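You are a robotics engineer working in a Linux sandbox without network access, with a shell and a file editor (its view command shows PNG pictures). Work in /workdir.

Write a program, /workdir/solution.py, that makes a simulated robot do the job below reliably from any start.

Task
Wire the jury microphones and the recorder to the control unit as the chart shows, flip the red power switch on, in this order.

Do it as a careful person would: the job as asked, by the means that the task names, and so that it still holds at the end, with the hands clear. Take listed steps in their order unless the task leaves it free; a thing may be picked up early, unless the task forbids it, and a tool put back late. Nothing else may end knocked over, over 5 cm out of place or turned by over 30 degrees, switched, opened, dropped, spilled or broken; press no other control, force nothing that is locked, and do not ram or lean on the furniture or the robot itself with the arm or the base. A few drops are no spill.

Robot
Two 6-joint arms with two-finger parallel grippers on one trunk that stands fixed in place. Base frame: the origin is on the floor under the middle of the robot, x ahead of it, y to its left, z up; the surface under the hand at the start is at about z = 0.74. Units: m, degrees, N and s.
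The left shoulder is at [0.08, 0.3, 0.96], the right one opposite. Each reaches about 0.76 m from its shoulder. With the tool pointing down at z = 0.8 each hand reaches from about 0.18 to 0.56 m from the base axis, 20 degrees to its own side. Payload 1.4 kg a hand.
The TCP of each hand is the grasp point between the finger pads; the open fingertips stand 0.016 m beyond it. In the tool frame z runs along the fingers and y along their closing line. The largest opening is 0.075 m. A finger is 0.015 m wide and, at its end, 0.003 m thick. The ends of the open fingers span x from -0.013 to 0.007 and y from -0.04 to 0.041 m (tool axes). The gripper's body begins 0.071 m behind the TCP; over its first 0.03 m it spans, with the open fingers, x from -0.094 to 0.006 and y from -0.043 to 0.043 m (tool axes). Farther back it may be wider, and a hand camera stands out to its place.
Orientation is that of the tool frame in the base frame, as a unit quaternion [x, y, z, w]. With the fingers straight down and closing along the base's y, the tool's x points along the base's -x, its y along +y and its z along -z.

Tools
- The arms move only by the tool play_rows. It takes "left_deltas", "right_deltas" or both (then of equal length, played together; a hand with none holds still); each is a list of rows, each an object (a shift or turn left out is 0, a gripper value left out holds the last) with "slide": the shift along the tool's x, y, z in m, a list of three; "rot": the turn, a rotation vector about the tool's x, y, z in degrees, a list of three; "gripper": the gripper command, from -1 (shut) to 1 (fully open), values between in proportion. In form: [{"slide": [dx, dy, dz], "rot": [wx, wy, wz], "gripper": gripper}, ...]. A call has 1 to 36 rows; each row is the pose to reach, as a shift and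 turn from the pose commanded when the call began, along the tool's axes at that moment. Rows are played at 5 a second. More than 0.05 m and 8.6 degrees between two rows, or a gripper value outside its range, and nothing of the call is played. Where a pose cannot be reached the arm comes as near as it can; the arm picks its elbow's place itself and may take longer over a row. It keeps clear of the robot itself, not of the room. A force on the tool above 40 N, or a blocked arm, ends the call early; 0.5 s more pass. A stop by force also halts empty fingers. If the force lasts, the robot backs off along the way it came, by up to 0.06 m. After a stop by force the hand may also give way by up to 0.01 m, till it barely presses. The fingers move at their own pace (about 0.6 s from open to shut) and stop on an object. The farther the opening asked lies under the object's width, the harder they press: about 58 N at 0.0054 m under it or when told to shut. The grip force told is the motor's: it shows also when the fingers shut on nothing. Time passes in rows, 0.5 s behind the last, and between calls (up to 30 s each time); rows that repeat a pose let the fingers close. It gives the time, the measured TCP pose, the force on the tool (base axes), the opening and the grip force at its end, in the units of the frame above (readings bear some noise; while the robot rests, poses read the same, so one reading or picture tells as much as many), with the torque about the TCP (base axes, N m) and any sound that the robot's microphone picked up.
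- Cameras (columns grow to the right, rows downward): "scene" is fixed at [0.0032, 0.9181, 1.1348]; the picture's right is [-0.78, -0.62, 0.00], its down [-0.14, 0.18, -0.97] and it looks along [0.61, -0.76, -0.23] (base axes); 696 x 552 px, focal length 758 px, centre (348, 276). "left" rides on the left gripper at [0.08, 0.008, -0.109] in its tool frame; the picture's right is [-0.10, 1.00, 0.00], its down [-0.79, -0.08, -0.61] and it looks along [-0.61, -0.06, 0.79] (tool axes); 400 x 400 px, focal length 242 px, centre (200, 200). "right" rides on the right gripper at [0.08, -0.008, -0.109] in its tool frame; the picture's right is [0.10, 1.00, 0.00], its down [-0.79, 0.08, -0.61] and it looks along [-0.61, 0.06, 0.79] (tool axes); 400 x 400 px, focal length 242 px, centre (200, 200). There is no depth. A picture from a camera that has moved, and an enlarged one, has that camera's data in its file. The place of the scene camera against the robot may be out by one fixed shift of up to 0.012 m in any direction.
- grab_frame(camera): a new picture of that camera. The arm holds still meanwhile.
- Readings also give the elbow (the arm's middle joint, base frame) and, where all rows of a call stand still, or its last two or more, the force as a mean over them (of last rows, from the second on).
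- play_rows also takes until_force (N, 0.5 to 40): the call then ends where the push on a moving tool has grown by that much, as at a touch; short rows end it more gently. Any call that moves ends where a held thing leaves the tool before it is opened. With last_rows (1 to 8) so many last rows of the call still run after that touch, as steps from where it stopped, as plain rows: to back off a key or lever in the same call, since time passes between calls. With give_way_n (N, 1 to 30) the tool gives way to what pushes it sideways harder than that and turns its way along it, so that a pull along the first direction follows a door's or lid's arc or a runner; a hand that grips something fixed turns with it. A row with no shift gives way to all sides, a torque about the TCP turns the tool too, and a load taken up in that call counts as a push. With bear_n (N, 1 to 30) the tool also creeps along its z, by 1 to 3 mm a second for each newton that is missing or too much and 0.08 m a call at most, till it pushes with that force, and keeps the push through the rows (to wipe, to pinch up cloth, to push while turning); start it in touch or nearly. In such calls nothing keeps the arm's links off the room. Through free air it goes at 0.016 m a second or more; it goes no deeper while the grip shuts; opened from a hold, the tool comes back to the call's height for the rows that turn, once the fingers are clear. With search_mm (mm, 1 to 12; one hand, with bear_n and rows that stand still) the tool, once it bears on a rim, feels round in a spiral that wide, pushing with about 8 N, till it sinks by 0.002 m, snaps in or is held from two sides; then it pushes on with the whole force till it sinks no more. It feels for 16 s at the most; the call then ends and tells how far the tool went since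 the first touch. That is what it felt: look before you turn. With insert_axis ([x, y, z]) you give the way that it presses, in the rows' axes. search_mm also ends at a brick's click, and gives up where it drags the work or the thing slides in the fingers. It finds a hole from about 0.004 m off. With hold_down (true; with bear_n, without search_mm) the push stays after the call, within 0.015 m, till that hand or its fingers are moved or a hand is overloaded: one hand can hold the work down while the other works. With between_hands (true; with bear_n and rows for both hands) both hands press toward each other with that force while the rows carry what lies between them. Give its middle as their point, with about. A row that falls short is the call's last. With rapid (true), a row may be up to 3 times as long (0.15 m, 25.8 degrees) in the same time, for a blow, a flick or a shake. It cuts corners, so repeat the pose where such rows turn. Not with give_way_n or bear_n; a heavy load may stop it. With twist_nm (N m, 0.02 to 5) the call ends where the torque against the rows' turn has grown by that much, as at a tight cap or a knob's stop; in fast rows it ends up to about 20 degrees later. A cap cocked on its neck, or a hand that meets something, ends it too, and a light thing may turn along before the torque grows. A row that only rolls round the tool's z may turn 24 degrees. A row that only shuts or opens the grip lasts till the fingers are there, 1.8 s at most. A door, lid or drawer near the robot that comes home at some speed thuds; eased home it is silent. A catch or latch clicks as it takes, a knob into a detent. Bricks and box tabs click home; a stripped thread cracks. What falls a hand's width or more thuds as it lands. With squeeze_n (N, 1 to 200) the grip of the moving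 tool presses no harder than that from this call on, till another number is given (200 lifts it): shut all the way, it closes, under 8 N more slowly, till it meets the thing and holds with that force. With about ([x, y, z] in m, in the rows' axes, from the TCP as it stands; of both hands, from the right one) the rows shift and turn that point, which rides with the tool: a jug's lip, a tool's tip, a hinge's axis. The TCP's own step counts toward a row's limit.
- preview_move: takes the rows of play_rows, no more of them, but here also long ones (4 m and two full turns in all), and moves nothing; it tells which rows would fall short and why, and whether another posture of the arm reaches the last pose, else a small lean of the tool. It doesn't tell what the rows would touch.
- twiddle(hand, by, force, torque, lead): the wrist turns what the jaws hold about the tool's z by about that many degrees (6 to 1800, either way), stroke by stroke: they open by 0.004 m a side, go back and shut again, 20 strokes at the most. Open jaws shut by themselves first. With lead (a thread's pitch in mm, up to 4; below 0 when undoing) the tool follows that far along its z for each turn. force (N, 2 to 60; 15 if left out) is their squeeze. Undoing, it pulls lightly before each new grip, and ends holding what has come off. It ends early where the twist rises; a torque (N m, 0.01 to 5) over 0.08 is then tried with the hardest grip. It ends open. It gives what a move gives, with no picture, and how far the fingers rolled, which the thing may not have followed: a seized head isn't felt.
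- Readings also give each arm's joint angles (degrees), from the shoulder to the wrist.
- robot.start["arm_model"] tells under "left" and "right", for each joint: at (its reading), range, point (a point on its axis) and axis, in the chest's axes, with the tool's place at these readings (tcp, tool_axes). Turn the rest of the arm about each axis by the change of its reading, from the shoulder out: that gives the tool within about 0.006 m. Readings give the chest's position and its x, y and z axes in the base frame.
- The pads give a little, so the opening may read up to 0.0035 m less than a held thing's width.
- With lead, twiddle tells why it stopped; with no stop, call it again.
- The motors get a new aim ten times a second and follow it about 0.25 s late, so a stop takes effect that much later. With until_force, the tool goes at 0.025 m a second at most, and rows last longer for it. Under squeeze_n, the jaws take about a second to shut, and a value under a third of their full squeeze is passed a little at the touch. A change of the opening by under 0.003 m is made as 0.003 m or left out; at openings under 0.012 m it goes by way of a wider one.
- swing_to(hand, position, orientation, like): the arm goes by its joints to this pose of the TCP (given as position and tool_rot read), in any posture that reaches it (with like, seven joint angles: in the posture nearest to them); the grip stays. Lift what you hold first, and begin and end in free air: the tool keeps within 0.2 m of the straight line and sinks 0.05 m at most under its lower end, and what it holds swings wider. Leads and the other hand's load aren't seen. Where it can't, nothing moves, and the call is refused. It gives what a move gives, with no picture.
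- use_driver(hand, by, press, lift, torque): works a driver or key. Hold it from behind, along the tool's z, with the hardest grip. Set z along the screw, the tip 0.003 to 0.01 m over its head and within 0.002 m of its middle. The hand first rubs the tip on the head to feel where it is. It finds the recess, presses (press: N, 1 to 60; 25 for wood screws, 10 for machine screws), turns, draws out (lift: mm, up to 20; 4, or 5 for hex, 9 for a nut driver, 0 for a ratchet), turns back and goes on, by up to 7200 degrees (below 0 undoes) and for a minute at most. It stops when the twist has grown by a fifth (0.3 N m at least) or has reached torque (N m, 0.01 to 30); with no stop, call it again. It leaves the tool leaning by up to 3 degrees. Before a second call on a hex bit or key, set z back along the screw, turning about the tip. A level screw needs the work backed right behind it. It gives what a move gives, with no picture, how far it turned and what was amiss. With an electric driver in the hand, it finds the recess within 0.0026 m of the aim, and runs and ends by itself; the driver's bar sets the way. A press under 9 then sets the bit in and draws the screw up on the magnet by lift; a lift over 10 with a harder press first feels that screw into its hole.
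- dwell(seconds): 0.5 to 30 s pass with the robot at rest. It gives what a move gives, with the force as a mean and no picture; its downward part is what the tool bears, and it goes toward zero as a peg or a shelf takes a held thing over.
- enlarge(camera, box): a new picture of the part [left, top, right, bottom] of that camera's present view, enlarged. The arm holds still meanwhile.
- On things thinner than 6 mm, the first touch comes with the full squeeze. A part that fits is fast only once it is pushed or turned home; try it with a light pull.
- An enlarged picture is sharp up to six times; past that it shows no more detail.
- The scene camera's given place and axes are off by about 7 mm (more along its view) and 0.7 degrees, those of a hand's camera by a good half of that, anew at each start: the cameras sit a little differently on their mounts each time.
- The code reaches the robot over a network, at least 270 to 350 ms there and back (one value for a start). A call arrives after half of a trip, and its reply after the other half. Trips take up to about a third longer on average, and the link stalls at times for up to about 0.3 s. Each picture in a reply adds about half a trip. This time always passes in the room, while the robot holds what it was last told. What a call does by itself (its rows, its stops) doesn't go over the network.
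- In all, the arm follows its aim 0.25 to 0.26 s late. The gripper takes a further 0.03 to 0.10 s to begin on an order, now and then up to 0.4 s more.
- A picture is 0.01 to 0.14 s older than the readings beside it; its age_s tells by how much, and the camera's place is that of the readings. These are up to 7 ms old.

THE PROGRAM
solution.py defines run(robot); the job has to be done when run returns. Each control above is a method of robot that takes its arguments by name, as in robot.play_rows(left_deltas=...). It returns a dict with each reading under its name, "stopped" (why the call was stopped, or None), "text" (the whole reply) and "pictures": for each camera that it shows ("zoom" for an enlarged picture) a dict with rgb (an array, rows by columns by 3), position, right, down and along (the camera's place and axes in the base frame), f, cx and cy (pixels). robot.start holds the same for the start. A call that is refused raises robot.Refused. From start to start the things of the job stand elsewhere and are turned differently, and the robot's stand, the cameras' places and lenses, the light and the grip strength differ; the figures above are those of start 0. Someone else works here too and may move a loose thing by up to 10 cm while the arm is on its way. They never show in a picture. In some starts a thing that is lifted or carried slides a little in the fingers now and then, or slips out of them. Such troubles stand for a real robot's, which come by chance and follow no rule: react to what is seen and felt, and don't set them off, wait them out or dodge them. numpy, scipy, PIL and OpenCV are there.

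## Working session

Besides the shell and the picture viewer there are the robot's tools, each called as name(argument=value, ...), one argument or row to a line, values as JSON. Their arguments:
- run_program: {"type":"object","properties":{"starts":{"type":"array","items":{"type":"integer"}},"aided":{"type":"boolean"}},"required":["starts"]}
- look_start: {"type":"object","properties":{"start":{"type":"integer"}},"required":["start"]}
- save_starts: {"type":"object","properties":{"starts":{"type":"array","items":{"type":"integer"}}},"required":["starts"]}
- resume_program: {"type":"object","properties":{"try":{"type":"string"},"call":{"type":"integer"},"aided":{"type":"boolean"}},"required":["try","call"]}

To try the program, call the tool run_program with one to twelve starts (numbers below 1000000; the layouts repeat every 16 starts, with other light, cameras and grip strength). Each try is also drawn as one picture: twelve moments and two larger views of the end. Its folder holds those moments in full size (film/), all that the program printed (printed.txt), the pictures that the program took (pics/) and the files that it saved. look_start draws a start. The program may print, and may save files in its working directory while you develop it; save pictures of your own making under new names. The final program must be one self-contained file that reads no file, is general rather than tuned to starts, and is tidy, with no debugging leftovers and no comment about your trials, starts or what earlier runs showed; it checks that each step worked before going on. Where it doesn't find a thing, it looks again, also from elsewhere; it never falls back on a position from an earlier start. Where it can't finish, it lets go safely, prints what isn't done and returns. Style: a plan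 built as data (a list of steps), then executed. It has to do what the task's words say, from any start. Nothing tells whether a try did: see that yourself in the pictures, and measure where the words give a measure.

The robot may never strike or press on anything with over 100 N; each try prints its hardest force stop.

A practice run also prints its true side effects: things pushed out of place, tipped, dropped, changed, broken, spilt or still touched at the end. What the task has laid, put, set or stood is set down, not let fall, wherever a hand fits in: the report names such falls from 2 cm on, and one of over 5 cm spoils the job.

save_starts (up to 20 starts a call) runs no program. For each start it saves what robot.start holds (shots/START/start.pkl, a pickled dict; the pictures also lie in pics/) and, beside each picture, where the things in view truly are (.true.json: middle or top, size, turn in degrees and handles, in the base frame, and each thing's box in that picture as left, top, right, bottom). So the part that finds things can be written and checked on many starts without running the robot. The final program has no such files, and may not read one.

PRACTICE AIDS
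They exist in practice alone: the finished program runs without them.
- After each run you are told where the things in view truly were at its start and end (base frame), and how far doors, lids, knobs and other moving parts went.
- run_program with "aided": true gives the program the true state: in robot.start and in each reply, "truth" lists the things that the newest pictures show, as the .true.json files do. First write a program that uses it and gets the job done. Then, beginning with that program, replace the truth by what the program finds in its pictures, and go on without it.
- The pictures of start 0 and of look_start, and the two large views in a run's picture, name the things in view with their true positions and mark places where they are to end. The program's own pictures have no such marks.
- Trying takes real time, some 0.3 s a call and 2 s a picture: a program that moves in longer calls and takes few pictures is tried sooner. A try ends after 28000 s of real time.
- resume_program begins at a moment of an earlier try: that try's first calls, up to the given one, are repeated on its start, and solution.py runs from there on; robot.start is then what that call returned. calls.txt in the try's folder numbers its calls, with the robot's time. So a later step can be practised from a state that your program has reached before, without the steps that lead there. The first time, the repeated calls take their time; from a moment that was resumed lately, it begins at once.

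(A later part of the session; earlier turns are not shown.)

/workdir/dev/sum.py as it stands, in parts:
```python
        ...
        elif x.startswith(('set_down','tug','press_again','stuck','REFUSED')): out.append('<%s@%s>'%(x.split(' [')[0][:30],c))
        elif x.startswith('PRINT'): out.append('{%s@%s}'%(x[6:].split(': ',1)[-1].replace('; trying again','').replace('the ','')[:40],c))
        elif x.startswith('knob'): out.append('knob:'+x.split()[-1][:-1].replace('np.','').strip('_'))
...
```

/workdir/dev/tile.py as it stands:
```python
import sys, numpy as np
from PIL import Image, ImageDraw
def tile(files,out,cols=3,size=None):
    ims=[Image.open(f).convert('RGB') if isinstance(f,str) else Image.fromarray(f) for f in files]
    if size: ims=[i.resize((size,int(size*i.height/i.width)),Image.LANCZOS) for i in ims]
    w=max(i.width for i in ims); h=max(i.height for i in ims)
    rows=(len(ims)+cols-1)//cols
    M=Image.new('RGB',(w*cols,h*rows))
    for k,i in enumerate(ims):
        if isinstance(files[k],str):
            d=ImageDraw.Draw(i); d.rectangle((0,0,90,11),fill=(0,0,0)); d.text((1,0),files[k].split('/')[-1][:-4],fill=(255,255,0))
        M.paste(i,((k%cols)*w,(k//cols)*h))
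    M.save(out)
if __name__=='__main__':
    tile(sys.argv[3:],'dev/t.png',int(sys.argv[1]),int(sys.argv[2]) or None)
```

run_program(
  starts=[83,52,33,34,37,38,41,42],
)

```text
start 83: the program ran to its end; ended at 1615 s after 930 calls; force stops 0; side effects: none; picture: runs/026_start83/film.png
truly, at the start (base frame, m): blue lead middle [0.521, 0.045, 0.743]; blue plug middle [0.448, -0.056, 0.747], turned 157.0 degrees; blue plug middle [0.497, -0.078, 0.747], turned 157.0 degrees; blue lead middle [0.475, -0.39, 0.743]; blue plug middle [0.439, -0.27, 0.747], turned 4.0 degrees; blue plug middle [0.493, -0.266, 0.747], turned 4.0 degrees; blue lead middle [0.443, -0.304, 0.744]; blue plug middle [0.386, -0.193, 0.747], turned 15.0 degrees; blue plug middle [0.438, -0.178, 0.747], turned 16.0 degrees; red lead middle [0.349, 0.245, 0.743]; red plug middle [0.335, 0.112, 0.747], turned -174.0 degrees; red plug middle [0.389, 0.117, 0.747], turned -174.0 degrees; red power switch middle [0.571, 0.067, 0.808], slid to 0.0 (shut 0.0, open 0.014); middle jury microphone middle [0.656, -0.295, 0.863], turned -91.0 degrees; recorder middle [0.6, 0.228, 0.769], turned -90.0 degrees; right jury microphone middle [0.655, -0.439, 0.863], turned -90.0 degrees
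truly, at the end (base frame, m): blue lead middle [0.514, 0.04, 0.76]; blue plug middle [0.53, -0.051, 0.766], turned -114.0 degrees; blue plug middle [0.53, 0.01, 0.767], turned -88.0 degrees; blue lead middle [0.416, -0.336, 0.753]; blue plug middle [0.532, -0.326, 0.766], turned -91.0 degrees; blue plug middle [0.53, -0.405, 0.766], turned -92.0 degrees; blue lead middle [0.41, -0.21, 0.755]; blue plug middle [0.505, -0.112, 0.766], turned -110.0 degrees; blue plug middle [0.531, -0.262, 0.766], turned -89.0 degrees; red lead middle [0.41, 0.17, 0.753]; red plug middle [0.539, 0.111, 0.767], turned -90.0 degrees; red plug middle [0.539, 0.228, 0.766], turned -90.0 degrees; red power switch middle [0.58, 0.054, 0.808], slid to 0.014 (shut 0.0, open 0.014); right jury microphone middle [0.656, -0.439, 0.863], turned -91.0 degrees; middle jury microphone middle [0.657, -0.294, 0.863], turned -90.0 degrees; recorder middle [0.605, 0.228, 0.769], turned -90.0 degrees
truly, parts that move: red power switch slides from 0 (shut) to 14 (open) mm: 0 at the start, 0 to 14 on the way, 14 at the end

start 52: the program ran to its end; ended at 1067 s after 580 calls; force stops 0; side effects: none; picture: runs/026_start52/film.png
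truly, at the start (base frame, m): blue lead middle [0.489, 0.31, 0.743]; blue plug middle [0.444, 0.193, 0.747], turned 171.0 degrees; blue plug middle [0.497, 0.185, 0.747], turned 171.0 degrees; blue lead middle [0.467, -0.072, 0.745]; blue plug middle [0.379, 0.013, 0.747], turned 39.0 degrees; blue plug middle [0.421, 0.046, 0.747], turned 39.0 degrees; blue lead middle [0.447, -0.209, 0.743]; blue plug middle [0.416, -0.089, 0.747], turned 2.0 degrees; blue plug middle [0.47, -0.086, 0.747], turned 2.0 degrees; red lead middle [0.347, 0.297, 0.743]; red plug middle [0.327, 0.165, 0.747], turned -177.0 degrees; red plug middle [0.381, 0.168, 0.747], turned -177.0 degrees; red power switch middle [0.572, 0.224, 0.807], slid to 0.0 (shut 0.0, open 0.014); right jury microphone middle [0.636, -0.301, 0.863], turned -86.0 degrees; control unit middle [0.597, 0.218, 0.769], turned -87.0 degrees; recorder middle [0.605, 0.39, 0.769], turned -90.0 degrees
truly, at the end (base frame, m): blue lead middle [0.409, 0.1, 0.752]; blue plug middle [0.532, 0.047, 0.765], turned -90.0 degrees; blue plug middle [0.526, 0.164, 0.766], turned -86.0 degrees; blue lead middle [0.446, -0.117, 0.752]; blue plug middle [0.531, -0.111, 0.765], turned -88.0 degrees; blue plug middle [0.531, -0.018, 0.766], turned -88.0 degrees; blue lead middle [0.424, -0.179, 0.753]; blue plug middle [0.532, -0.174, 0.766], turned -92.0 degrees; blue plug middle [0.531, -0.27, 0.766], turned -91.0 degrees; red lead middle [0.407, 0.327, 0.753]; red plug middle [0.529, 0.264, 0.766], turned -87.0 degrees; red plug middle [0.54, 0.39, 0.766], turned -90.0 degrees; red power switch middle [0.573, 0.21, 0.807], slid to 0.014 (shut 0.0, open 0.014); right jury microphone middle [0.657, -0.302, 0.863], turned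 -90.0 degrees; recorder middle [0.605, 0.39, 0.769], turned -90.0 degrees; control unit middle [0.597, 0.218, 0.769], turned -87.0 degrees
truly, parts that move: red power switch slides from 0 (shut) to 14 (open) mm: 0 at the start, 0 to 14 on the way, 14 at the end

start 33: the program ran to its end; ended at 761 s after 480 calls; force stops 0; side effects: none; picture: runs/026_start33/film.png
truly, at the start (base frame, m): blue lead middle [0.449, 0.268, 0.745]; blue plug middle [0.403, 0.163, 0.747], turned 154.0 degrees; blue plug middle [0.452, 0.139, 0.747], turned 154.0 degrees; blue lead middle [0.291, -0.155, 0.743]; blue plug middle [0.296, -0.03, 0.747], turned -14.0 degrees; blue plug middle [0.348, -0.043, 0.747], turned -14.0 degrees; blue lead middle [0.447, -0.217, 0.743]; blue plug middle [0.398, -0.107, 0.747], turned 20.0 degrees; blue plug middle [0.449, -0.088, 0.747], turned 20.0 degrees; red lead middle [0.405, 0.218, 0.743]; red plug middle [0.346, 0.098, 0.747], turned 165.0 degrees; red plug middle [0.398, 0.084, 0.747], turned 165.0 degrees; red power switch middle [0.53, 0.167, 0.807], slid to 0.0 (shut 0.0, open 0.014); right jury microphone middle [0.587, -0.349, 0.863], turned -93.0 degrees; recorder middle [0.543, 0.347, 0.769], turned -81.0 degrees; middle jury microphone middle [0.601, -0.188, 0.863], turned -88.0 degrees
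truly, at the end (base frame, m): blue lead middle [0.363, 0.044, 0.753]; blue plug middle [0.482, -0.002, 0.766], turned -91.0 degrees; blue plug middle [0.481, 0.111, 0.766], turned -92.0 degrees; blue lead middle [0.361, -0.117, 0.753]; blue plug middle [0.482, -0.067, 0.766], turned -89.0 degrees; blue plug middle [0.481, -0.157, 0.766], turned -88.0 degrees; blue lead middle [0.361, -0.253, 0.752]; blue plug middle [0.482, -0.22, 0.766], turned -89.0 degrees; blue plug middle [0.48, -0.311, 0.766], turned -92.0 degrees; red lead middle [0.432, 0.211, 0.767]; red plug middle [0.49, 0.21, 0.766], turned -89.0 degrees; red plug middle [0.488, 0.353, 0.766], turned -89.0 degrees; red power switch middle [0.53, 0.153, 0.807], slid to 0.014 (shut 0.0, open 0.014); recorder middle [0.554, 0.354, 0.769], turned -89.0 degrees; right jury microphone middle [0.604, -0.349, 0.863], turned -93.0 degrees; middle jury microphone middle [0.607, -0.188, 0.863], turned -90.0 degrees
truly, parts that move: red power switch slides from 0 (shut) to 14 (open) mm: 0 at the start, 0 to 14 on the way, 14 at the end

start 34: the program ran to its end; ended at 773 s after 461 calls; force stops 0; side effects: none; picture: runs/026_start34/film.png
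truly, at the start (base frame, m): blue lead middle [0.486, 0.217, 0.743]; blue plug middle [0.465, 0.097, 0.747], turned -179.0 degrees; blue plug middle [0.517, 0.093, 0.747], turned -173.0 degrees; blue lead middle [0.484, -0.165, 0.743]; blue plug middle [0.449, -0.046, 0.747], turned 7.0 degrees; blue plug middle [0.503, -0.041, 0.747], turned 3.0 degrees; blue lead middle [0.404, -0.233, 0.743]; blue plug middle [0.349, -0.119, 0.747], turned 18.0 degrees; blue plug middle [0.402, -0.11, 0.747], turned 14.0 degrees; red lead middle [0.383, 0.181, 0.743]; red plug middle [0.337, 0.057, 0.747], turned 169.0 degrees; red plug middle [0.39, 0.047, 0.747], turned 174.0 degrees; red power switch middle [0.58, 0.167, 0.807], slid to 0.0 (shut 0.0, open 0.014); recorder middle [0.583, 0.337, 0.769], turned -96.0 degrees; right jury microphone middle [0.638, -0.361, 0.863], turned -90.0 degrees; middle jury microphone middle [0.652, -0.207, 0.863], turned -89.0 degrees
truly, at the end (base frame, m): blue lead middle [0.412, 0.049, 0.752]; blue plug middle [0.532, -0.011, 0.766], turned -92.0 degrees; blue plug middle [0.531, 0.11, 0.766], turned -90.0 degrees; blue lead middle [0.411, -0.127, 0.752]; blue plug middle [0.532, -0.076, 0.766], turned -89.0 degrees; blue plug middle [0.532, -0.176, 0.766], turned -89.0 degrees; blue lead middle [0.411, -0.284, 0.753]; blue plug middle [0.532, -0.239, 0.766], turned -90.0 degrees; blue plug middle [0.532, -0.325, 0.766], turned -90.0 degrees; red lead middle [0.412, 0.273, 0.752]; red plug middle [0.54, 0.21, 0.766], turned -90.0 degrees; red plug middle [0.54, 0.332, 0.766], turned -90.0 degrees; red power switch middle [0.58, 0.153, 0.807], slid to 0.014 (shut 0.0, open 0.014); recorder middle [0.605, 0.332, 0.769], turned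 -90.0 degrees; right jury microphone middle [0.657, -0.357, 0.863], turned -90.0 degrees; middle jury microphone middle [0.657, -0.208, 0.863], turned -90.0 degrees
truly, parts that move: red power switch slides from 0 (shut) to 14 (open) mm: 0 at the start, 0 to 14 on the way, 14 at the end

start 37: the program ran to its end; ended at 801 s after 499 calls; force stops 0; side effects: none; picture: runs/026_start37/film.png
truly, at the start (base frame, m): blue lead middle [0.411, 0.179, 0.743]; blue plug middle [0.388, 0.056, 0.747], turned -178.0 degrees; blue plug middle [0.442, 0.058, 0.747], turned -178.0 degrees; blue lead middle [0.25, -0.185, 0.737]; blue plug middle [0.294, -0.07, 0.747], turned -36.0 degrees; blue plug middle [0.338, -0.102, 0.747], turned -36.0 degrees; blue lead middle [0.339, -0.306, 0.743]; blue plug middle [0.304, -0.186, 0.747], turned 4.0 degrees; blue plug middle [0.357, -0.182, 0.747], turned 4.0 degrees; red lead middle [0.405, 0.048, 0.745]; red plug middle [0.403, -0.054, 0.747], turned 158.0 degrees; red plug middle [0.453, -0.075, 0.747], turned 158.0 degrees; red power switch middle [0.509, 0.116, 0.807], slid to 0.0 (shut 0.0, open 0.014); recorder middle [0.532, 0.274, 0.769], turned -94.0 degrees; middle jury microphone middle [0.602, -0.243, 0.863], turned -90.0 degrees; right jury microphone middle [0.598, -0.399, 0.863], turned -98.0 degrees
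truly, at the end (base frame, m): blue lead middle [0.351, -0.004, 0.752]; blue plug middle [0.482, -0.053, 0.766], turned -91.0 degrees; blue plug middle [0.459, 0.061, 0.766], turned -91.0 degrees; blue lead middle [0.362, -0.17, 0.759]; blue plug middle [0.481, -0.118, 0.766], turned -89.0 degrees; blue plug middle [0.482, -0.212, 0.766], turned -90.0 degrees; blue lead middle [0.359, -0.308, 0.752]; blue plug middle [0.482, -0.276, 0.766], turned -90.0 degrees; blue plug middle [0.479, -0.35, 0.766], turned -98.0 degrees; red lead middle [0.372, 0.172, 0.752]; red plug middle [0.471, 0.161, 0.766], turned -92.0 degrees; red plug middle [0.49, 0.271, 0.766], turned -90.0 degrees; red power switch middle [0.51, 0.103, 0.807], slid to 0.014 (shut 0.0, open 0.014); right jury microphone middle [0.598, -0.399, 0.863], turned -98.0 degrees; recorder middle [0.555, 0.271, 0.769], turned -90.0 degrees; middle jury microphone middle [0.607, -0.243, 0.863], turned -90.0 degrees
truly, parts that move: red power switch slides from 0 (shut) to 14 (open) mm: 0 at the start, 0 to 14 on the way, 14 at the end

start 38: the program ran to its end; ended at 736 s after 468 calls; force stops 0; side effects: none; picture: runs/026_start38/film.png
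truly, at the start (base frame, m): blue lead middle [0.442, 0.277, 0.746]; blue plug middle [0.438, 0.157, 0.747], turned -168.0 degrees; blue plug middle [0.481, 0.156, 0.747], turned -172.0 degrees; blue lead middle [0.472, -0.255, 0.743]; blue plug middle [0.449, -0.132, 0.747], turned -2.0 degrees; blue plug middle [0.502, -0.133, 0.747], turned -1.0 degrees; blue lead middle [0.404, -0.138, 0.743]; blue plug middle [0.396, -0.014, 0.747], turned -8.0 degrees; blue plug middle [0.449, -0.021, 0.747], turned -10.0 degrees; red lead middle [0.439, 0.205, 0.743]; red plug middle [0.394, 0.081, 0.747], turned 178.0 degrees; red plug middle [0.447, 0.071, 0.747], turned 168.0 degrees; red power switch middle [0.573, 0.158, 0.807], slid to 0.0 (shut 0.0, open 0.014); recorder middle [0.586, 0.322, 0.769], turned -95.0 degrees; right jury microphone middle [0.651, -0.351, 0.863], turned -94.0 degrees; middle jury microphone middle [0.652, -0.186, 0.863], turned -89.0 degrees
truly, at the end (base frame, m): blue lead middle [0.408, 0.062, 0.751]; blue plug middle [0.531, -0.004, 0.765], turned -92.0 degrees; blue plug middle [0.522, 0.104, 0.765], turned -95.0 degrees; blue lead middle [0.409, -0.262, 0.752]; blue plug middle [0.532, -0.22, 0.766], turned -90.0 degrees; blue plug middle [0.528, -0.309, 0.766], turned -94.0 degrees; blue lead middle [0.411, -0.114, 0.752]; blue plug middle [0.532, -0.069, 0.766], turned -91.0 degrees; blue plug middle [0.531, -0.156, 0.766], turned -89.0 degrees; red lead middle [0.444, 0.202, 0.757]; red plug middle [0.535, 0.203, 0.766], turned -92.0 degrees; red plug middle [0.54, 0.318, 0.766], turned -89.0 degrees; red power switch middle [0.573, 0.145, 0.807], slid to 0.014 (shut 0.0, open 0.014); recorder middle [0.605, 0.318, 0.769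], turned -90.0 degrees; right jury microphone middle [0.652, -0.351, 0.863], turned -95.0 degrees; middle jury microphone middle [0.657, -0.187, 0.863], turned -90.0 degrees
truly, parts that move: red power switch slides from 0 (shut) to 14 (open) mm: 0 at the start, 0 to 14 on the way, 14 at the end

start 41: the program ran to its end; ended at 737 s after 454 calls; force stops 0; side effects: none; picture: runs/026_start41/film.png
truly, at the start (base frame, m): blue lead middle [0.435, 0.258, 0.743]; blue plug middle [0.452, 0.134, 0.747], turned -160.0 degrees; blue plug middle [0.503, 0.153, 0.747], turned -160.0 degrees; blue lead middle [0.48, -0.116, 0.743]; blue plug middle [0.422, -0.006, 0.747], turned 12.0 degrees; blue plug middle [0.474, 0.009, 0.747], turned 15.0 degrees; blue lead middle [0.436, -0.233, 0.744]; blue plug middle [0.425, -0.1, 0.747], turned -8.0 degrees; blue plug middle [0.501, -0.128, 0.748], turned -14.0 degrees; red lead middle [0.316, 0.303, 0.743]; red plug middle [0.342, 0.172, 0.747], turned -157.0 degrees; red plug middle [0.392, 0.193, 0.747], turned -157.0 degrees; red power switch middle [0.579, 0.163, 0.807], slid to 0.0 (shut 0.0, open 0.014); recorder middle [0.59, 0.329, 0.769], turned -97.0 degrees; right jury microphone middle [0.649, -0.363, 0.863], turned -97.0 degrees; middle jury microphone middle [0.638, -0.201, 0.863], turned -91.0 degrees
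truly, at the end (base frame, m): blue lead middle [0.41, 0.048, 0.752]; blue plug middle [0.531, -0.009, 0.766], turned -90.0 degrees; blue plug middle [0.529, 0.107, 0.766], turned -92.0 degrees; blue lead middle [0.411, -0.123, 0.753]; blue plug middle [0.532, -0.073, 0.766], turned -89.0 degrees; blue plug middle [0.532, -0.168, 0.766], turned -90.0 degrees; blue lead middle [0.408, -0.269, 0.753]; blue plug middle [0.531, -0.231, 0.766], turned -91.0 degrees; blue plug middle [0.528, -0.316, 0.766], turned -97.0 degrees; red lead middle [0.41, 0.265, 0.752]; red plug middle [0.538, 0.207, 0.766], turned -91.0 degrees; red plug middle [0.538, 0.325, 0.766], turned -91.0 degrees; red power switch middle [0.579, 0.149, 0.807], slid to 0.014 (shut 0.0, open 0.014); right jury microphone middle [0.649, -0.363, 0.863], turned -97.0 degrees; recorder middle [0.604, 0.325, 0.769], turned -91.0 degrees; middle jury microphone middle [0.657, -0.2, 0.863], turned -90.0 degrees
truly, parts that move: red power switch slides from 0 (shut) to 14 (open) mm: 0 at the start, 0 to 14 on the way, 14 at the end

start 42: the program ran to its end; ended at 824 s after 489 calls; force stops 0; side effects: none; picture: runs/026_start42/film.png
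truly, at the start (base frame, m): blue lead middle [0.473, 0.066, 0.743]; blue plug middle [0.444, -0.056, 0.747], turned 179.0 degrees; blue plug middle [0.498, -0.056, 0.747], turned 179.0 degrees; blue lead middle [0.487, -0.367, 0.746]; blue plug middle [0.463, -0.251, 0.747], turned 10.0 degrees; blue plug middle [0.517, -0.242, 0.747], turned 10.0 degrees; blue lead middle [0.408, -0.376, 0.743]; blue plug middle [0.365, -0.258, 0.747], turned 8.0 degrees; blue plug middle [0.419, -0.251, 0.747], turned 8.0 degrees; red lead middle [0.361, 0.047, 0.743]; red plug middle [0.349, -0.086, 0.747], turned -173.0 degrees; red plug middle [0.403, -0.08, 0.747], turned -173.0 degrees; red power switch middle [0.569, 0.017, 0.807], slid to 0.0 (shut 0.0, open 0.014); middle jury microphone middle [0.637, -0.352, 0.863], turned -91.0 degrees; recorder middle [0.583, 0.184, 0.769], turned -90.0 degrees; left jury microphone middle [0.657, -0.185, 0.863], turned -90.0 degrees
truly, at the end (base frame, m): blue lead middle [0.405, -0.101, 0.752]; blue plug middle [0.532, -0.153, 0.766], turned -90.0 degrees; blue plug middle [0.517, -0.038, 0.765], turned -91.0 degrees; blue lead middle [0.412, -0.258, 0.753]; blue plug middle [0.532, -0.218, 0.766], turned -88.0 degrees; blue plug middle [0.532, -0.319, 0.766], turned -89.0 degrees; blue lead middle [0.409, -0.418, 0.752]; blue plug middle [0.531, -0.382, 0.766], turned -91.0 degrees; blue plug middle [0.529, -0.467, 0.766], turned -94.0 degrees; red lead middle [0.408, 0.128, 0.753]; red plug middle [0.532, 0.062, 0.766], turned -94.0 degrees; red plug middle [0.54, 0.182, 0.766], turned -90.0 degrees; red power switch middle [0.569, 0.003, 0.807], slid to 0.014 (shut 0.0, open 0.014); middle jury microphone middle [0.657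, -0.35, 0.863], turned -90.0 degrees; right jury microphone middle [0.651, -0.509, 0.863], turned -95.0 degrees; left jury microphone middle [0.657, -0.185, 0.863], turned -90.0 degrees
truly, parts that move: red power switch slides from 0 (shut) to 14 (open) mm: 0 at the start, 0 to 14 on the way, 14 at the end
```

```bash
cd /workdir && sed -i "s/x\[6:\].split(': ',1)\[-1\]/x[6:].split(': ',1)[-1]/" dev/sum.py && python dev/sum.py 26; cat runs/026_*/printed.txt
```

```text
== 33 757s | rrIN@37 L14.8 | clREC@92 L9.6 | m3IN@143 R12.6 | m2OUT@197 R11.0 | m2IN@243 R13.9 | m1OUT@294 R10.9 | m1IN@348 run31/0 L14.6 | clMICS@403 run-42/67 L13.5 knob:False knob:True
== 34 769s | rrIN@37 L15.1 | clREC@95 L12.1 | m3IN@143 R11.7 | m2OUT@194 R5.8!NO <stuck True@229> R15.3 | m2IN@254 R12.1 | m1OUT@302 R11.6 | m1IN@349 L12.8 | clMICS@393 ? L11.7 knob:False knob:True
== 37 796s | rrIN@37 STOP(blocked)@82 L10.8!NO {plug has slipped out@88} | rrIN@103 {that plug is in a socket already@103} <press_again@107> L12.0 | clREC@135 L10.6 | m3IN@183 R13.8 | m2OUT@233 R12.2 | m2IN@283 R14.5 | m1OUT@330 R12.4 | m1IN@386 L13.6 | clMICS@432 ? L10.7 knob:False knob:True
== 38 732s | rrIN@37 L14.9 | clREC@92 L11.3 | m3IN@142 R12.4 | m2OUT@194 R14.1 | m2IN@248 R10.7 | m1OUT@292 R12.6 | m1IN@347 L14.3 | clMICS@394 ? L13.7 knob:False knob:True
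== 41 733s | rrIN@37 L15.2 | clREC@87 L14.7 | m3IN@138 R12.8 | m2OUT@195 R10.3 | m2IN@245 R10.2 | m1OUT@291 R12.7 | m1IN@341 L9.9 | clMICS@385 ? L12.1 knob:False knob:True
== 42 819s | rrIN@40 L12.4 | clREC@93 L12.5 | m3IN@147 R13.5 | m2OUT@201 R10.9 | m2IN@251 R12.0 | m1OUT@296 R11.9 | m1IN@342 <set_down@350> | m1IN@365 R12.3 | clMICS@412 ? R14.5 knob:False knob:True
== 52 1062s | rrIN@37 L12.2 | clREC@92 L12.5 | m3IN@141 R14.9 | m2OUT@196 <tug@198> {plug had to be drawn into open@210} | m2OUT@224 R12.9 | m1OUT@274 R12.8 | m2IN@322 {fingers closed to 0.0 mm@332} | m2IN@347 {plug has moved@352} | m2IN@368 {fingers closed to 0.0 mm@378} | m2IN@393 <tug@393> {plug had to be drawn into open@403} | m2IN@419 R16.3 | m1IN@467 L11.7 | clMICS@513 L10.2 knob:False knob:True
== 83 1610s | rrIN@37 L11.0 | clREC@82 L14.1 | m3IN@133 R12.2 | m2OUT@181 R11.4 | m2IN@229 R10.2 | m1OUT@273 R11.3 | clMICS@321 ? ? L15.7!NO L16.6!NO ? L16.5!NO ? L16.6!NO ? L17.4!NO {plug doesn't go in@517} | m1IN@536 <set_down@544> | m1IN@567 ? ? R15.7 | clMICS@628 run-40/66 {lead has slipped out of fingers@639} | clMICS@655 run-34/59 {fingers closed to 3.1 mm@665} | clMICS@676 run-33/58 {cable is caught@689} | clMICS@702 <tug@702> {fingers missed cable@710} | clMICS@721 run-21/46 ? ? {cable is caught@747} | clMICS@763 R5.7!NO ? R5.6!NO ? R5.6!NO ? R15.8 knob:False knob:True
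```

View /workdir/runs/026_start83/film.png

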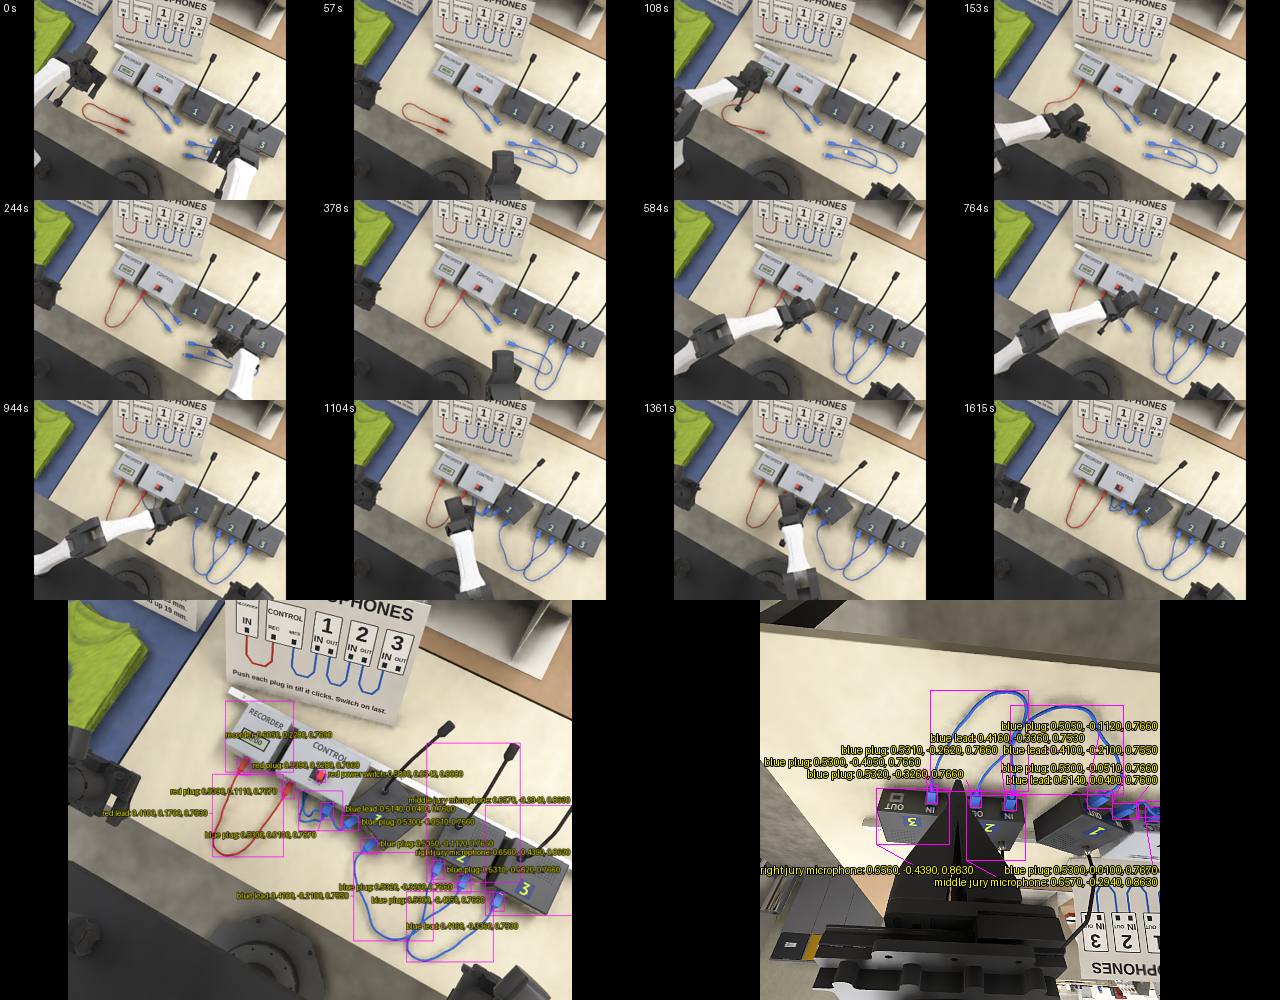

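```bash
cd /workdir && export OMP_NUM_THREADS=1; awk '{c=substr($1,2)+0; if (c>=318 && c<=425) print}' runs/026_start83/trace.txt | sed 's/^\[\([0-9]*\) [0-9]*s\] */\1 /; s/  */ /g' | cut -c1-150; python dev/notes.py 26:83 4 400 _plug held obs 321-480
```

```text
321 pairs [['499,-76/-113 1.00 ANCHOR 570,77', '450,-55/-114 0.99']]
321 plug_in [('control', 'MICS')]
321 grasp left [ 499. -63. 762. 30. -103. 9.] gap 34 plug yaw -113 
323 measure_plug 1.00 [492.6 -90.7 747.5] [ -0.9 -1.5 -112.9] d [ 0.2 -0.1 0.5] [ 1.1 -1.5 -0.3] gap 49.6
323 grasp left [ 499. -65. 762. 30. -103. 9.] gap 34 plug yaw -113 
325 measure_plug 1.00 [492.7 -89.1 748.4] [ -0.5 -0.7 -112.6] d [-1.5 -0.5 1.4] [ 0.4 -0.7 0.3] gap 33.6
329 held 0.86 [495.5 -93.2 751.2] [ 9.6 -3.2 -103.2] d [3.2 0.3 4.3] [ 0.5 -3.4 0. ] gap 16.2
329 line_up [('control', 'MICS')]
336 held 0.85 [504.3 18.5 771.6] [-0. -1.6 -3.3] d [ 0.2 -0.2 0. ] [-0.1 -0.5 -0. ] gap 16.1
336 observe [] {}
336 mouth None
338 strain 3.5 [479.2 -4. 801.6] [177.9 28.8 176. ]
339 strain 4.2 [479.2 -11. 802. ] [177. 28.8 175.7]
340 strain 4.3 [479.2 -11. 802. ] [177. 28.8 175.7]
341 held 0.90 [510.5 -11.8 790.4] [ 3. -3. -2.9] d [ 0.3 -0. -0.2] [-0. -0.1 0. ] gap 16.1
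342 observe ['clMICS'] {'cl': [538.3, 60.2, -4.0, 0.9, -0.3]}
342 mouth [-4.5 -5. -0. ]
346 held 0.90 [502.7 11.5 768.9] [-0.7 -0.6 -3.8] d [ 0.4 0. -0.1] [ 0. -0.3 0. ] gap 16.0
346 observe [] {}
346 mouth None
347 f 0.0 feed 1 [-29.8 -0.6 -0.3] [-0.2 0.5 -0.1] [-4.8, 2.0, 1.4]
348 f 0.0 feed 1 [-27.7 -0.9 -0.6] [-0.4 0.7 -0.1] [-4.4, 2.4, 1.2]
349 f 0.0 feed 1 [-27.6 0. -2.4] [-0.1 0.6 -0.3] [1.8, -2.6, -0.5]
350 f 0.0 feed 1 [-25. -0.5 -0.4] [-0.2 0.4 -0.2] [-3.2, 1.4, 1.2]
351 f 0.0 feed 1 [-21. -1.6 1.2] [-0.3 0.1 -0.1] [-5.0, 2.4, 1.0]
352 f 0.0 feed 1 [-17. -0.7 0.7] [-0.2 0.1 -0.1] [-5.6, 1.7, 2.0]
353 f 0.0 feed 1 [-16.9 -0.8 0.5] [-0.2 0.1 -0.1] [-4.2, 1.9, 1.7]
354 f 0.0 feed 1 [-16.9 -0.8 0.5] [-0.2 0.1 -0.1] [-4.1, 2.3, 2.0]
355 f 0.0 feed 1 [-17.9 0. -0.6] [-0.1 0.3 -0.1] [-1.8, 1.1, 1.6]
356 f 0.0 feed 1 [-14.6 0.2 0.1] [-0.1 0.1 -0. ] [-5.1, 2.7, 1.2]
357 f 0.1 feed 1 [-10.2 -0.8 0.5] [ 0. -0.5 0. ] [-6.1, 2.1, 0.3]
358 f 0.1 feed 1 [-9.5 -0.1 -0.6] [ 0.3 0.3 -0.2] [-7.3, 1.2, 1.4]
359 f 0.7 feed 1 [-9.4 0.3 -1.1] [ 0.3 0.4 -0.2] [-3.7, 0.0, 1.1]
360 f 1.5 feed 1 [-9. 0.4 -1.9] [ 0.2 0.5 -0.1] [-2.1, -2.6, 1.8]
361 f 2.2 feed 1 [-8.9 0.7 -2.2] [ 0.1 0.1 -0.2] [-1.8, -2.6, 1.3]
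362 f 3.0 feed 1 [-8.1 0.8 -1.3] [ 0.3 0. -0.2] [-7.9, 2.7, -0.9]
363 f 3.6 feed 5 [-6.6 1.4 -2.1] [ 0.5 -0.2 -0.1] [-7.5, -0.9, 1.9]
364 f 4.1 feed 5 [-5.9 0.4 -1.9] [ 0.4 -0.2 -0.2] [-1.3, -6.0, 1.3]
365 f 4.8 feed 5 [-5. 0.6 -1.7] [ 0.4 -0.2 -0.3] [-9.0, -0.9, 2.1]
366 f 5.4 feed 5 [-2.9 -0.7 -1. ] [ 0.1 -0.3 -0.2] [-3.5, -3.6, 0.0]
367 f 5.8 press 1 [-1.9 0.6 -0.7] [ 0.5 -0.7 -0.4] [-6.2, 0.6, -0.7]
368 f 7.3 press 1 [-1.6 0.4 -0.7] [ 0.6 -0.8 -0.6] [-9.6, -1.5, 0.4]
369 f 8.8 press 1 [-1.3 0.1 -0.3] [ 0.4 -1.1 -0.9] [-6.8, -4.0, -1.2]
370 f 10.3 press 3 [ 2.3 -1.4 2.7] [ 0.3 -2.1 -1.7] [-16.0, 3.8, 0.5]
371 f 11.8 press 3 [ 3.3 -1.1 2.3] [ 0.9 -1.4 -2.1] [-8.6, -3.1, 3.5]
372 f 13.3 press 3 [ 3.9 -0.7 2.5] [ 0.9 -1.9 -2.7] [-21.2, 7.0, 1.7]
373 f 14.8 press 3 [ 4.6 -0.6 2.5] [ 0.8 -1.6 -3.3] [-11.2, -2.2, 2.8]
374 f 16.1 press 3 [ 5.3 -0. 2.8] [ 1. -2.3 -4.1] [-24.6, 7.5, 3.9]
375 f 16.1 press 3 [ 5.1 -0.4 2.6] [ 0.6 -1.7 -4.6] [-12.1, -1.2, 3.0]
376 f 15.9 press 3 [ 5.3 -0.3 2.6] [ 0.6 -2. -5.7] [-13.9, -0.6, 4.3]
377 f 15.9 press 3 [ 5.3 -0.3 2.6] [ 0.7 -1.5 -6.3] [-12.5, -1.3, 4.0]
377 PUSHED blue left f 15.7 NOCLICK [ 5.3 -0.3 2.6] [ 0.7 -1.5 -6.3]
381 stuck False
384 held 0.90 [503.2 12.1 770.4] [-0.6 -0.7 -4. ] d [ 0. -0. -0.] [-0.2 -0.1 -0. ] gap 16.0
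384 observe ['clMICS'] {'cl': [539.7, 55.8, -2.2, 1.0, -0.5]}
384 mouth [ 3.7 -4.5 0.9]
385 f 0.0 feed 1 [-31.2 -0.2 -0.2] [-0.2 0. -0.1] [-2.5, 4.5, -0.6]
386 f 0.0 feed 1 [-28.8 0.3 -0.8] [-0.2 0.4 0.1] [-4.6, 4.2, 0.9]
387 f 0.0 feed 1 [-26.4 0.1 0.1] [-0.2 0.4 0.2] [-3.9, 2.7, 0.6]
388 f 0.0 feed 1 [-24. -0.2 -0.5] [-0.1 0.4 0.3] [-4.0, 3.2, 1.7]
389 f 0.0 feed 1 [-21.3 -0.2 -0.7] [0.1 0.5 0. ] [-3.5, 3.8, 0.7]
390 f 0.0 feed 1 [-19.9 0.7 -1.2] [ 0.1 0.5 -0.2] [-0.4, -0.3, -0.8]
391 f 0.0 feed 1 [-17.3 -0. -0.4] [-0. 0.4 -0.1] [0.4, -0.9, 0.8]
392 f 0.0 feed 1 [-14.2 -0.8 -0.1] [-0. 0.2 -0. ] [2.7, -2.7, -0.3]
393 f 0.2 feed 1 [-9.5 -0.8 -0.2] [-0.2 0.2 0.3] [-5.6, 3.4, 0.7]
394 f 0.0 feed 1 [-6.9 -0.8 -0.3] [-0.2 0.2 0.3] [-5.1, 2.5, 0.9]
395 f 0.3 feed 1 [-5.5 -0.9 -0.5] [-0.2 0.4 0.2] [-7.2, 4.3, -0.1]
396 f 0.8 press 1 [-4.3 -1.8 -0.6] [0.4 0.4 0.2] [-0.8, -0.8, 1.1]
397 f 2.3 press 1 [-2.9 -0.9 0.4] [0.8 0.2 0.4] [-3.3, -1.1, 1.3]
398 f 3.8 press 1 [-3. -1.8 -0.6] [0.6 0.2 0.1] [-7.3, 1.9, 1.9]
399 f 5.3 press 1 [-2.5 -1.7 -0.2] [0.7 0.2 0.2] [-7.9, 1.9, 1.9]
400 f 6.8 press 1 [-1.3 -0.5 -0.3] [ 0.8 -0.5 0.4] [-3.2, -2.7, 0.1]
401 f 8.3 press 1 [-1.6 -2.2 0.6] [ 0.2 -0.7 0.1] [-5.1, -4.3, 2.9]
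402 f 9.8 press 1 [-1.4 -2.3 1.1] [ 0.4 -0.5 -0. ] [-18.1, 5.4, 1.1]
403 f 11.3 press 3 [ 0.2 -0.5 1.9] [ 1. -1.1 -0.3] [-16.9, 5.0, -0.2]
404 f 12.8 press 3 [-0.6 -2.2 1.8] [-0. -0.5 -0.5] [-8.2, -3.8, 2.9]
405 f 14.3 press 3 [1.5 0. 2.7] [ 0.9 -1.5 -0.9] [-21.6, 8.0, 0.9]
406 f 15.8 press 3 [ 0.5 -1.8 2.3] [-0. -0.8 -1. ] [-11.8, -4.3, 3.4]
407 f 16.8 press 3 [2.2 0.5 3. ] [ 0.8 -2. -1.2] [-24.3, 7.2, 0.9]
408 f 16.9 press 3 [ 1. -1.7 2.8] [-0. -0.8 -1.5] [-12.7, -3.4, 2.2]
409 f 16.7 press 3 [2.3 0.5 3.1] [ 1. -1.9 -2. ] [-18.1, 1.5, 1.7]
410 f 16.8 press 3 [ 1.1 -1. 2.4] [ 0. -0.9 -2.2] [-13.1, -3.2, 3.7]
410 PUSHED blue left f 16.6 NOCLICK [ 1.1 -1. 2.4] [ 0. -0.9 -2.2]
414 stuck False
417 held 0.90 [507.6 6.7 770.5] [-0.4 -0.9 -2.1] d [ 0.2 0. -0.1] [ 0.1 -0.1 0. ] gap 16.0
417 observe [] {}
417 mouth None
418 f 0.0 feed 1 [-28.5 0.3 1.2] [-0.3 0.1 0.3] [-3.8, 3.2, 0.6]
419 f 0.0 feed 1 [-26.6 -0.1 -0.2] [-0.1 0.3 0.1] [-1.7, 1.7, 0.2]
420 f 0.0 feed 1 [-24. -0.5 -0.2] [-0.1 0.3 0.1] [-4.9, 3.2, -0.2]
421 f 0.0 feed 1 [-21.3 0.2 -1.1] [-0.3 0.4 0.2] [-4.6, 2.5, 1.0]
422 f 0.0 feed 1 [-18.7 -0.2 -1.1] [-0.1 0.6 0.2] [-4.9, 2.5, 1.0]
423 f 0.0 feed 1 [-20.3 1.2 -3.6] [0.1 0.7 0.1] [3.3, -2.9, -0.3]
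424 f 0.0 feed 1 [-16. -1.2 0.7] [-0.1 0.1 -0.2] [-4.4, 2.9, 1.0]
425 f 0.0 feed 1 [-18.1 0.3 -2.3] [ 0.1 0.4 -0.2] [2.4, -1.4, -0.2]
```

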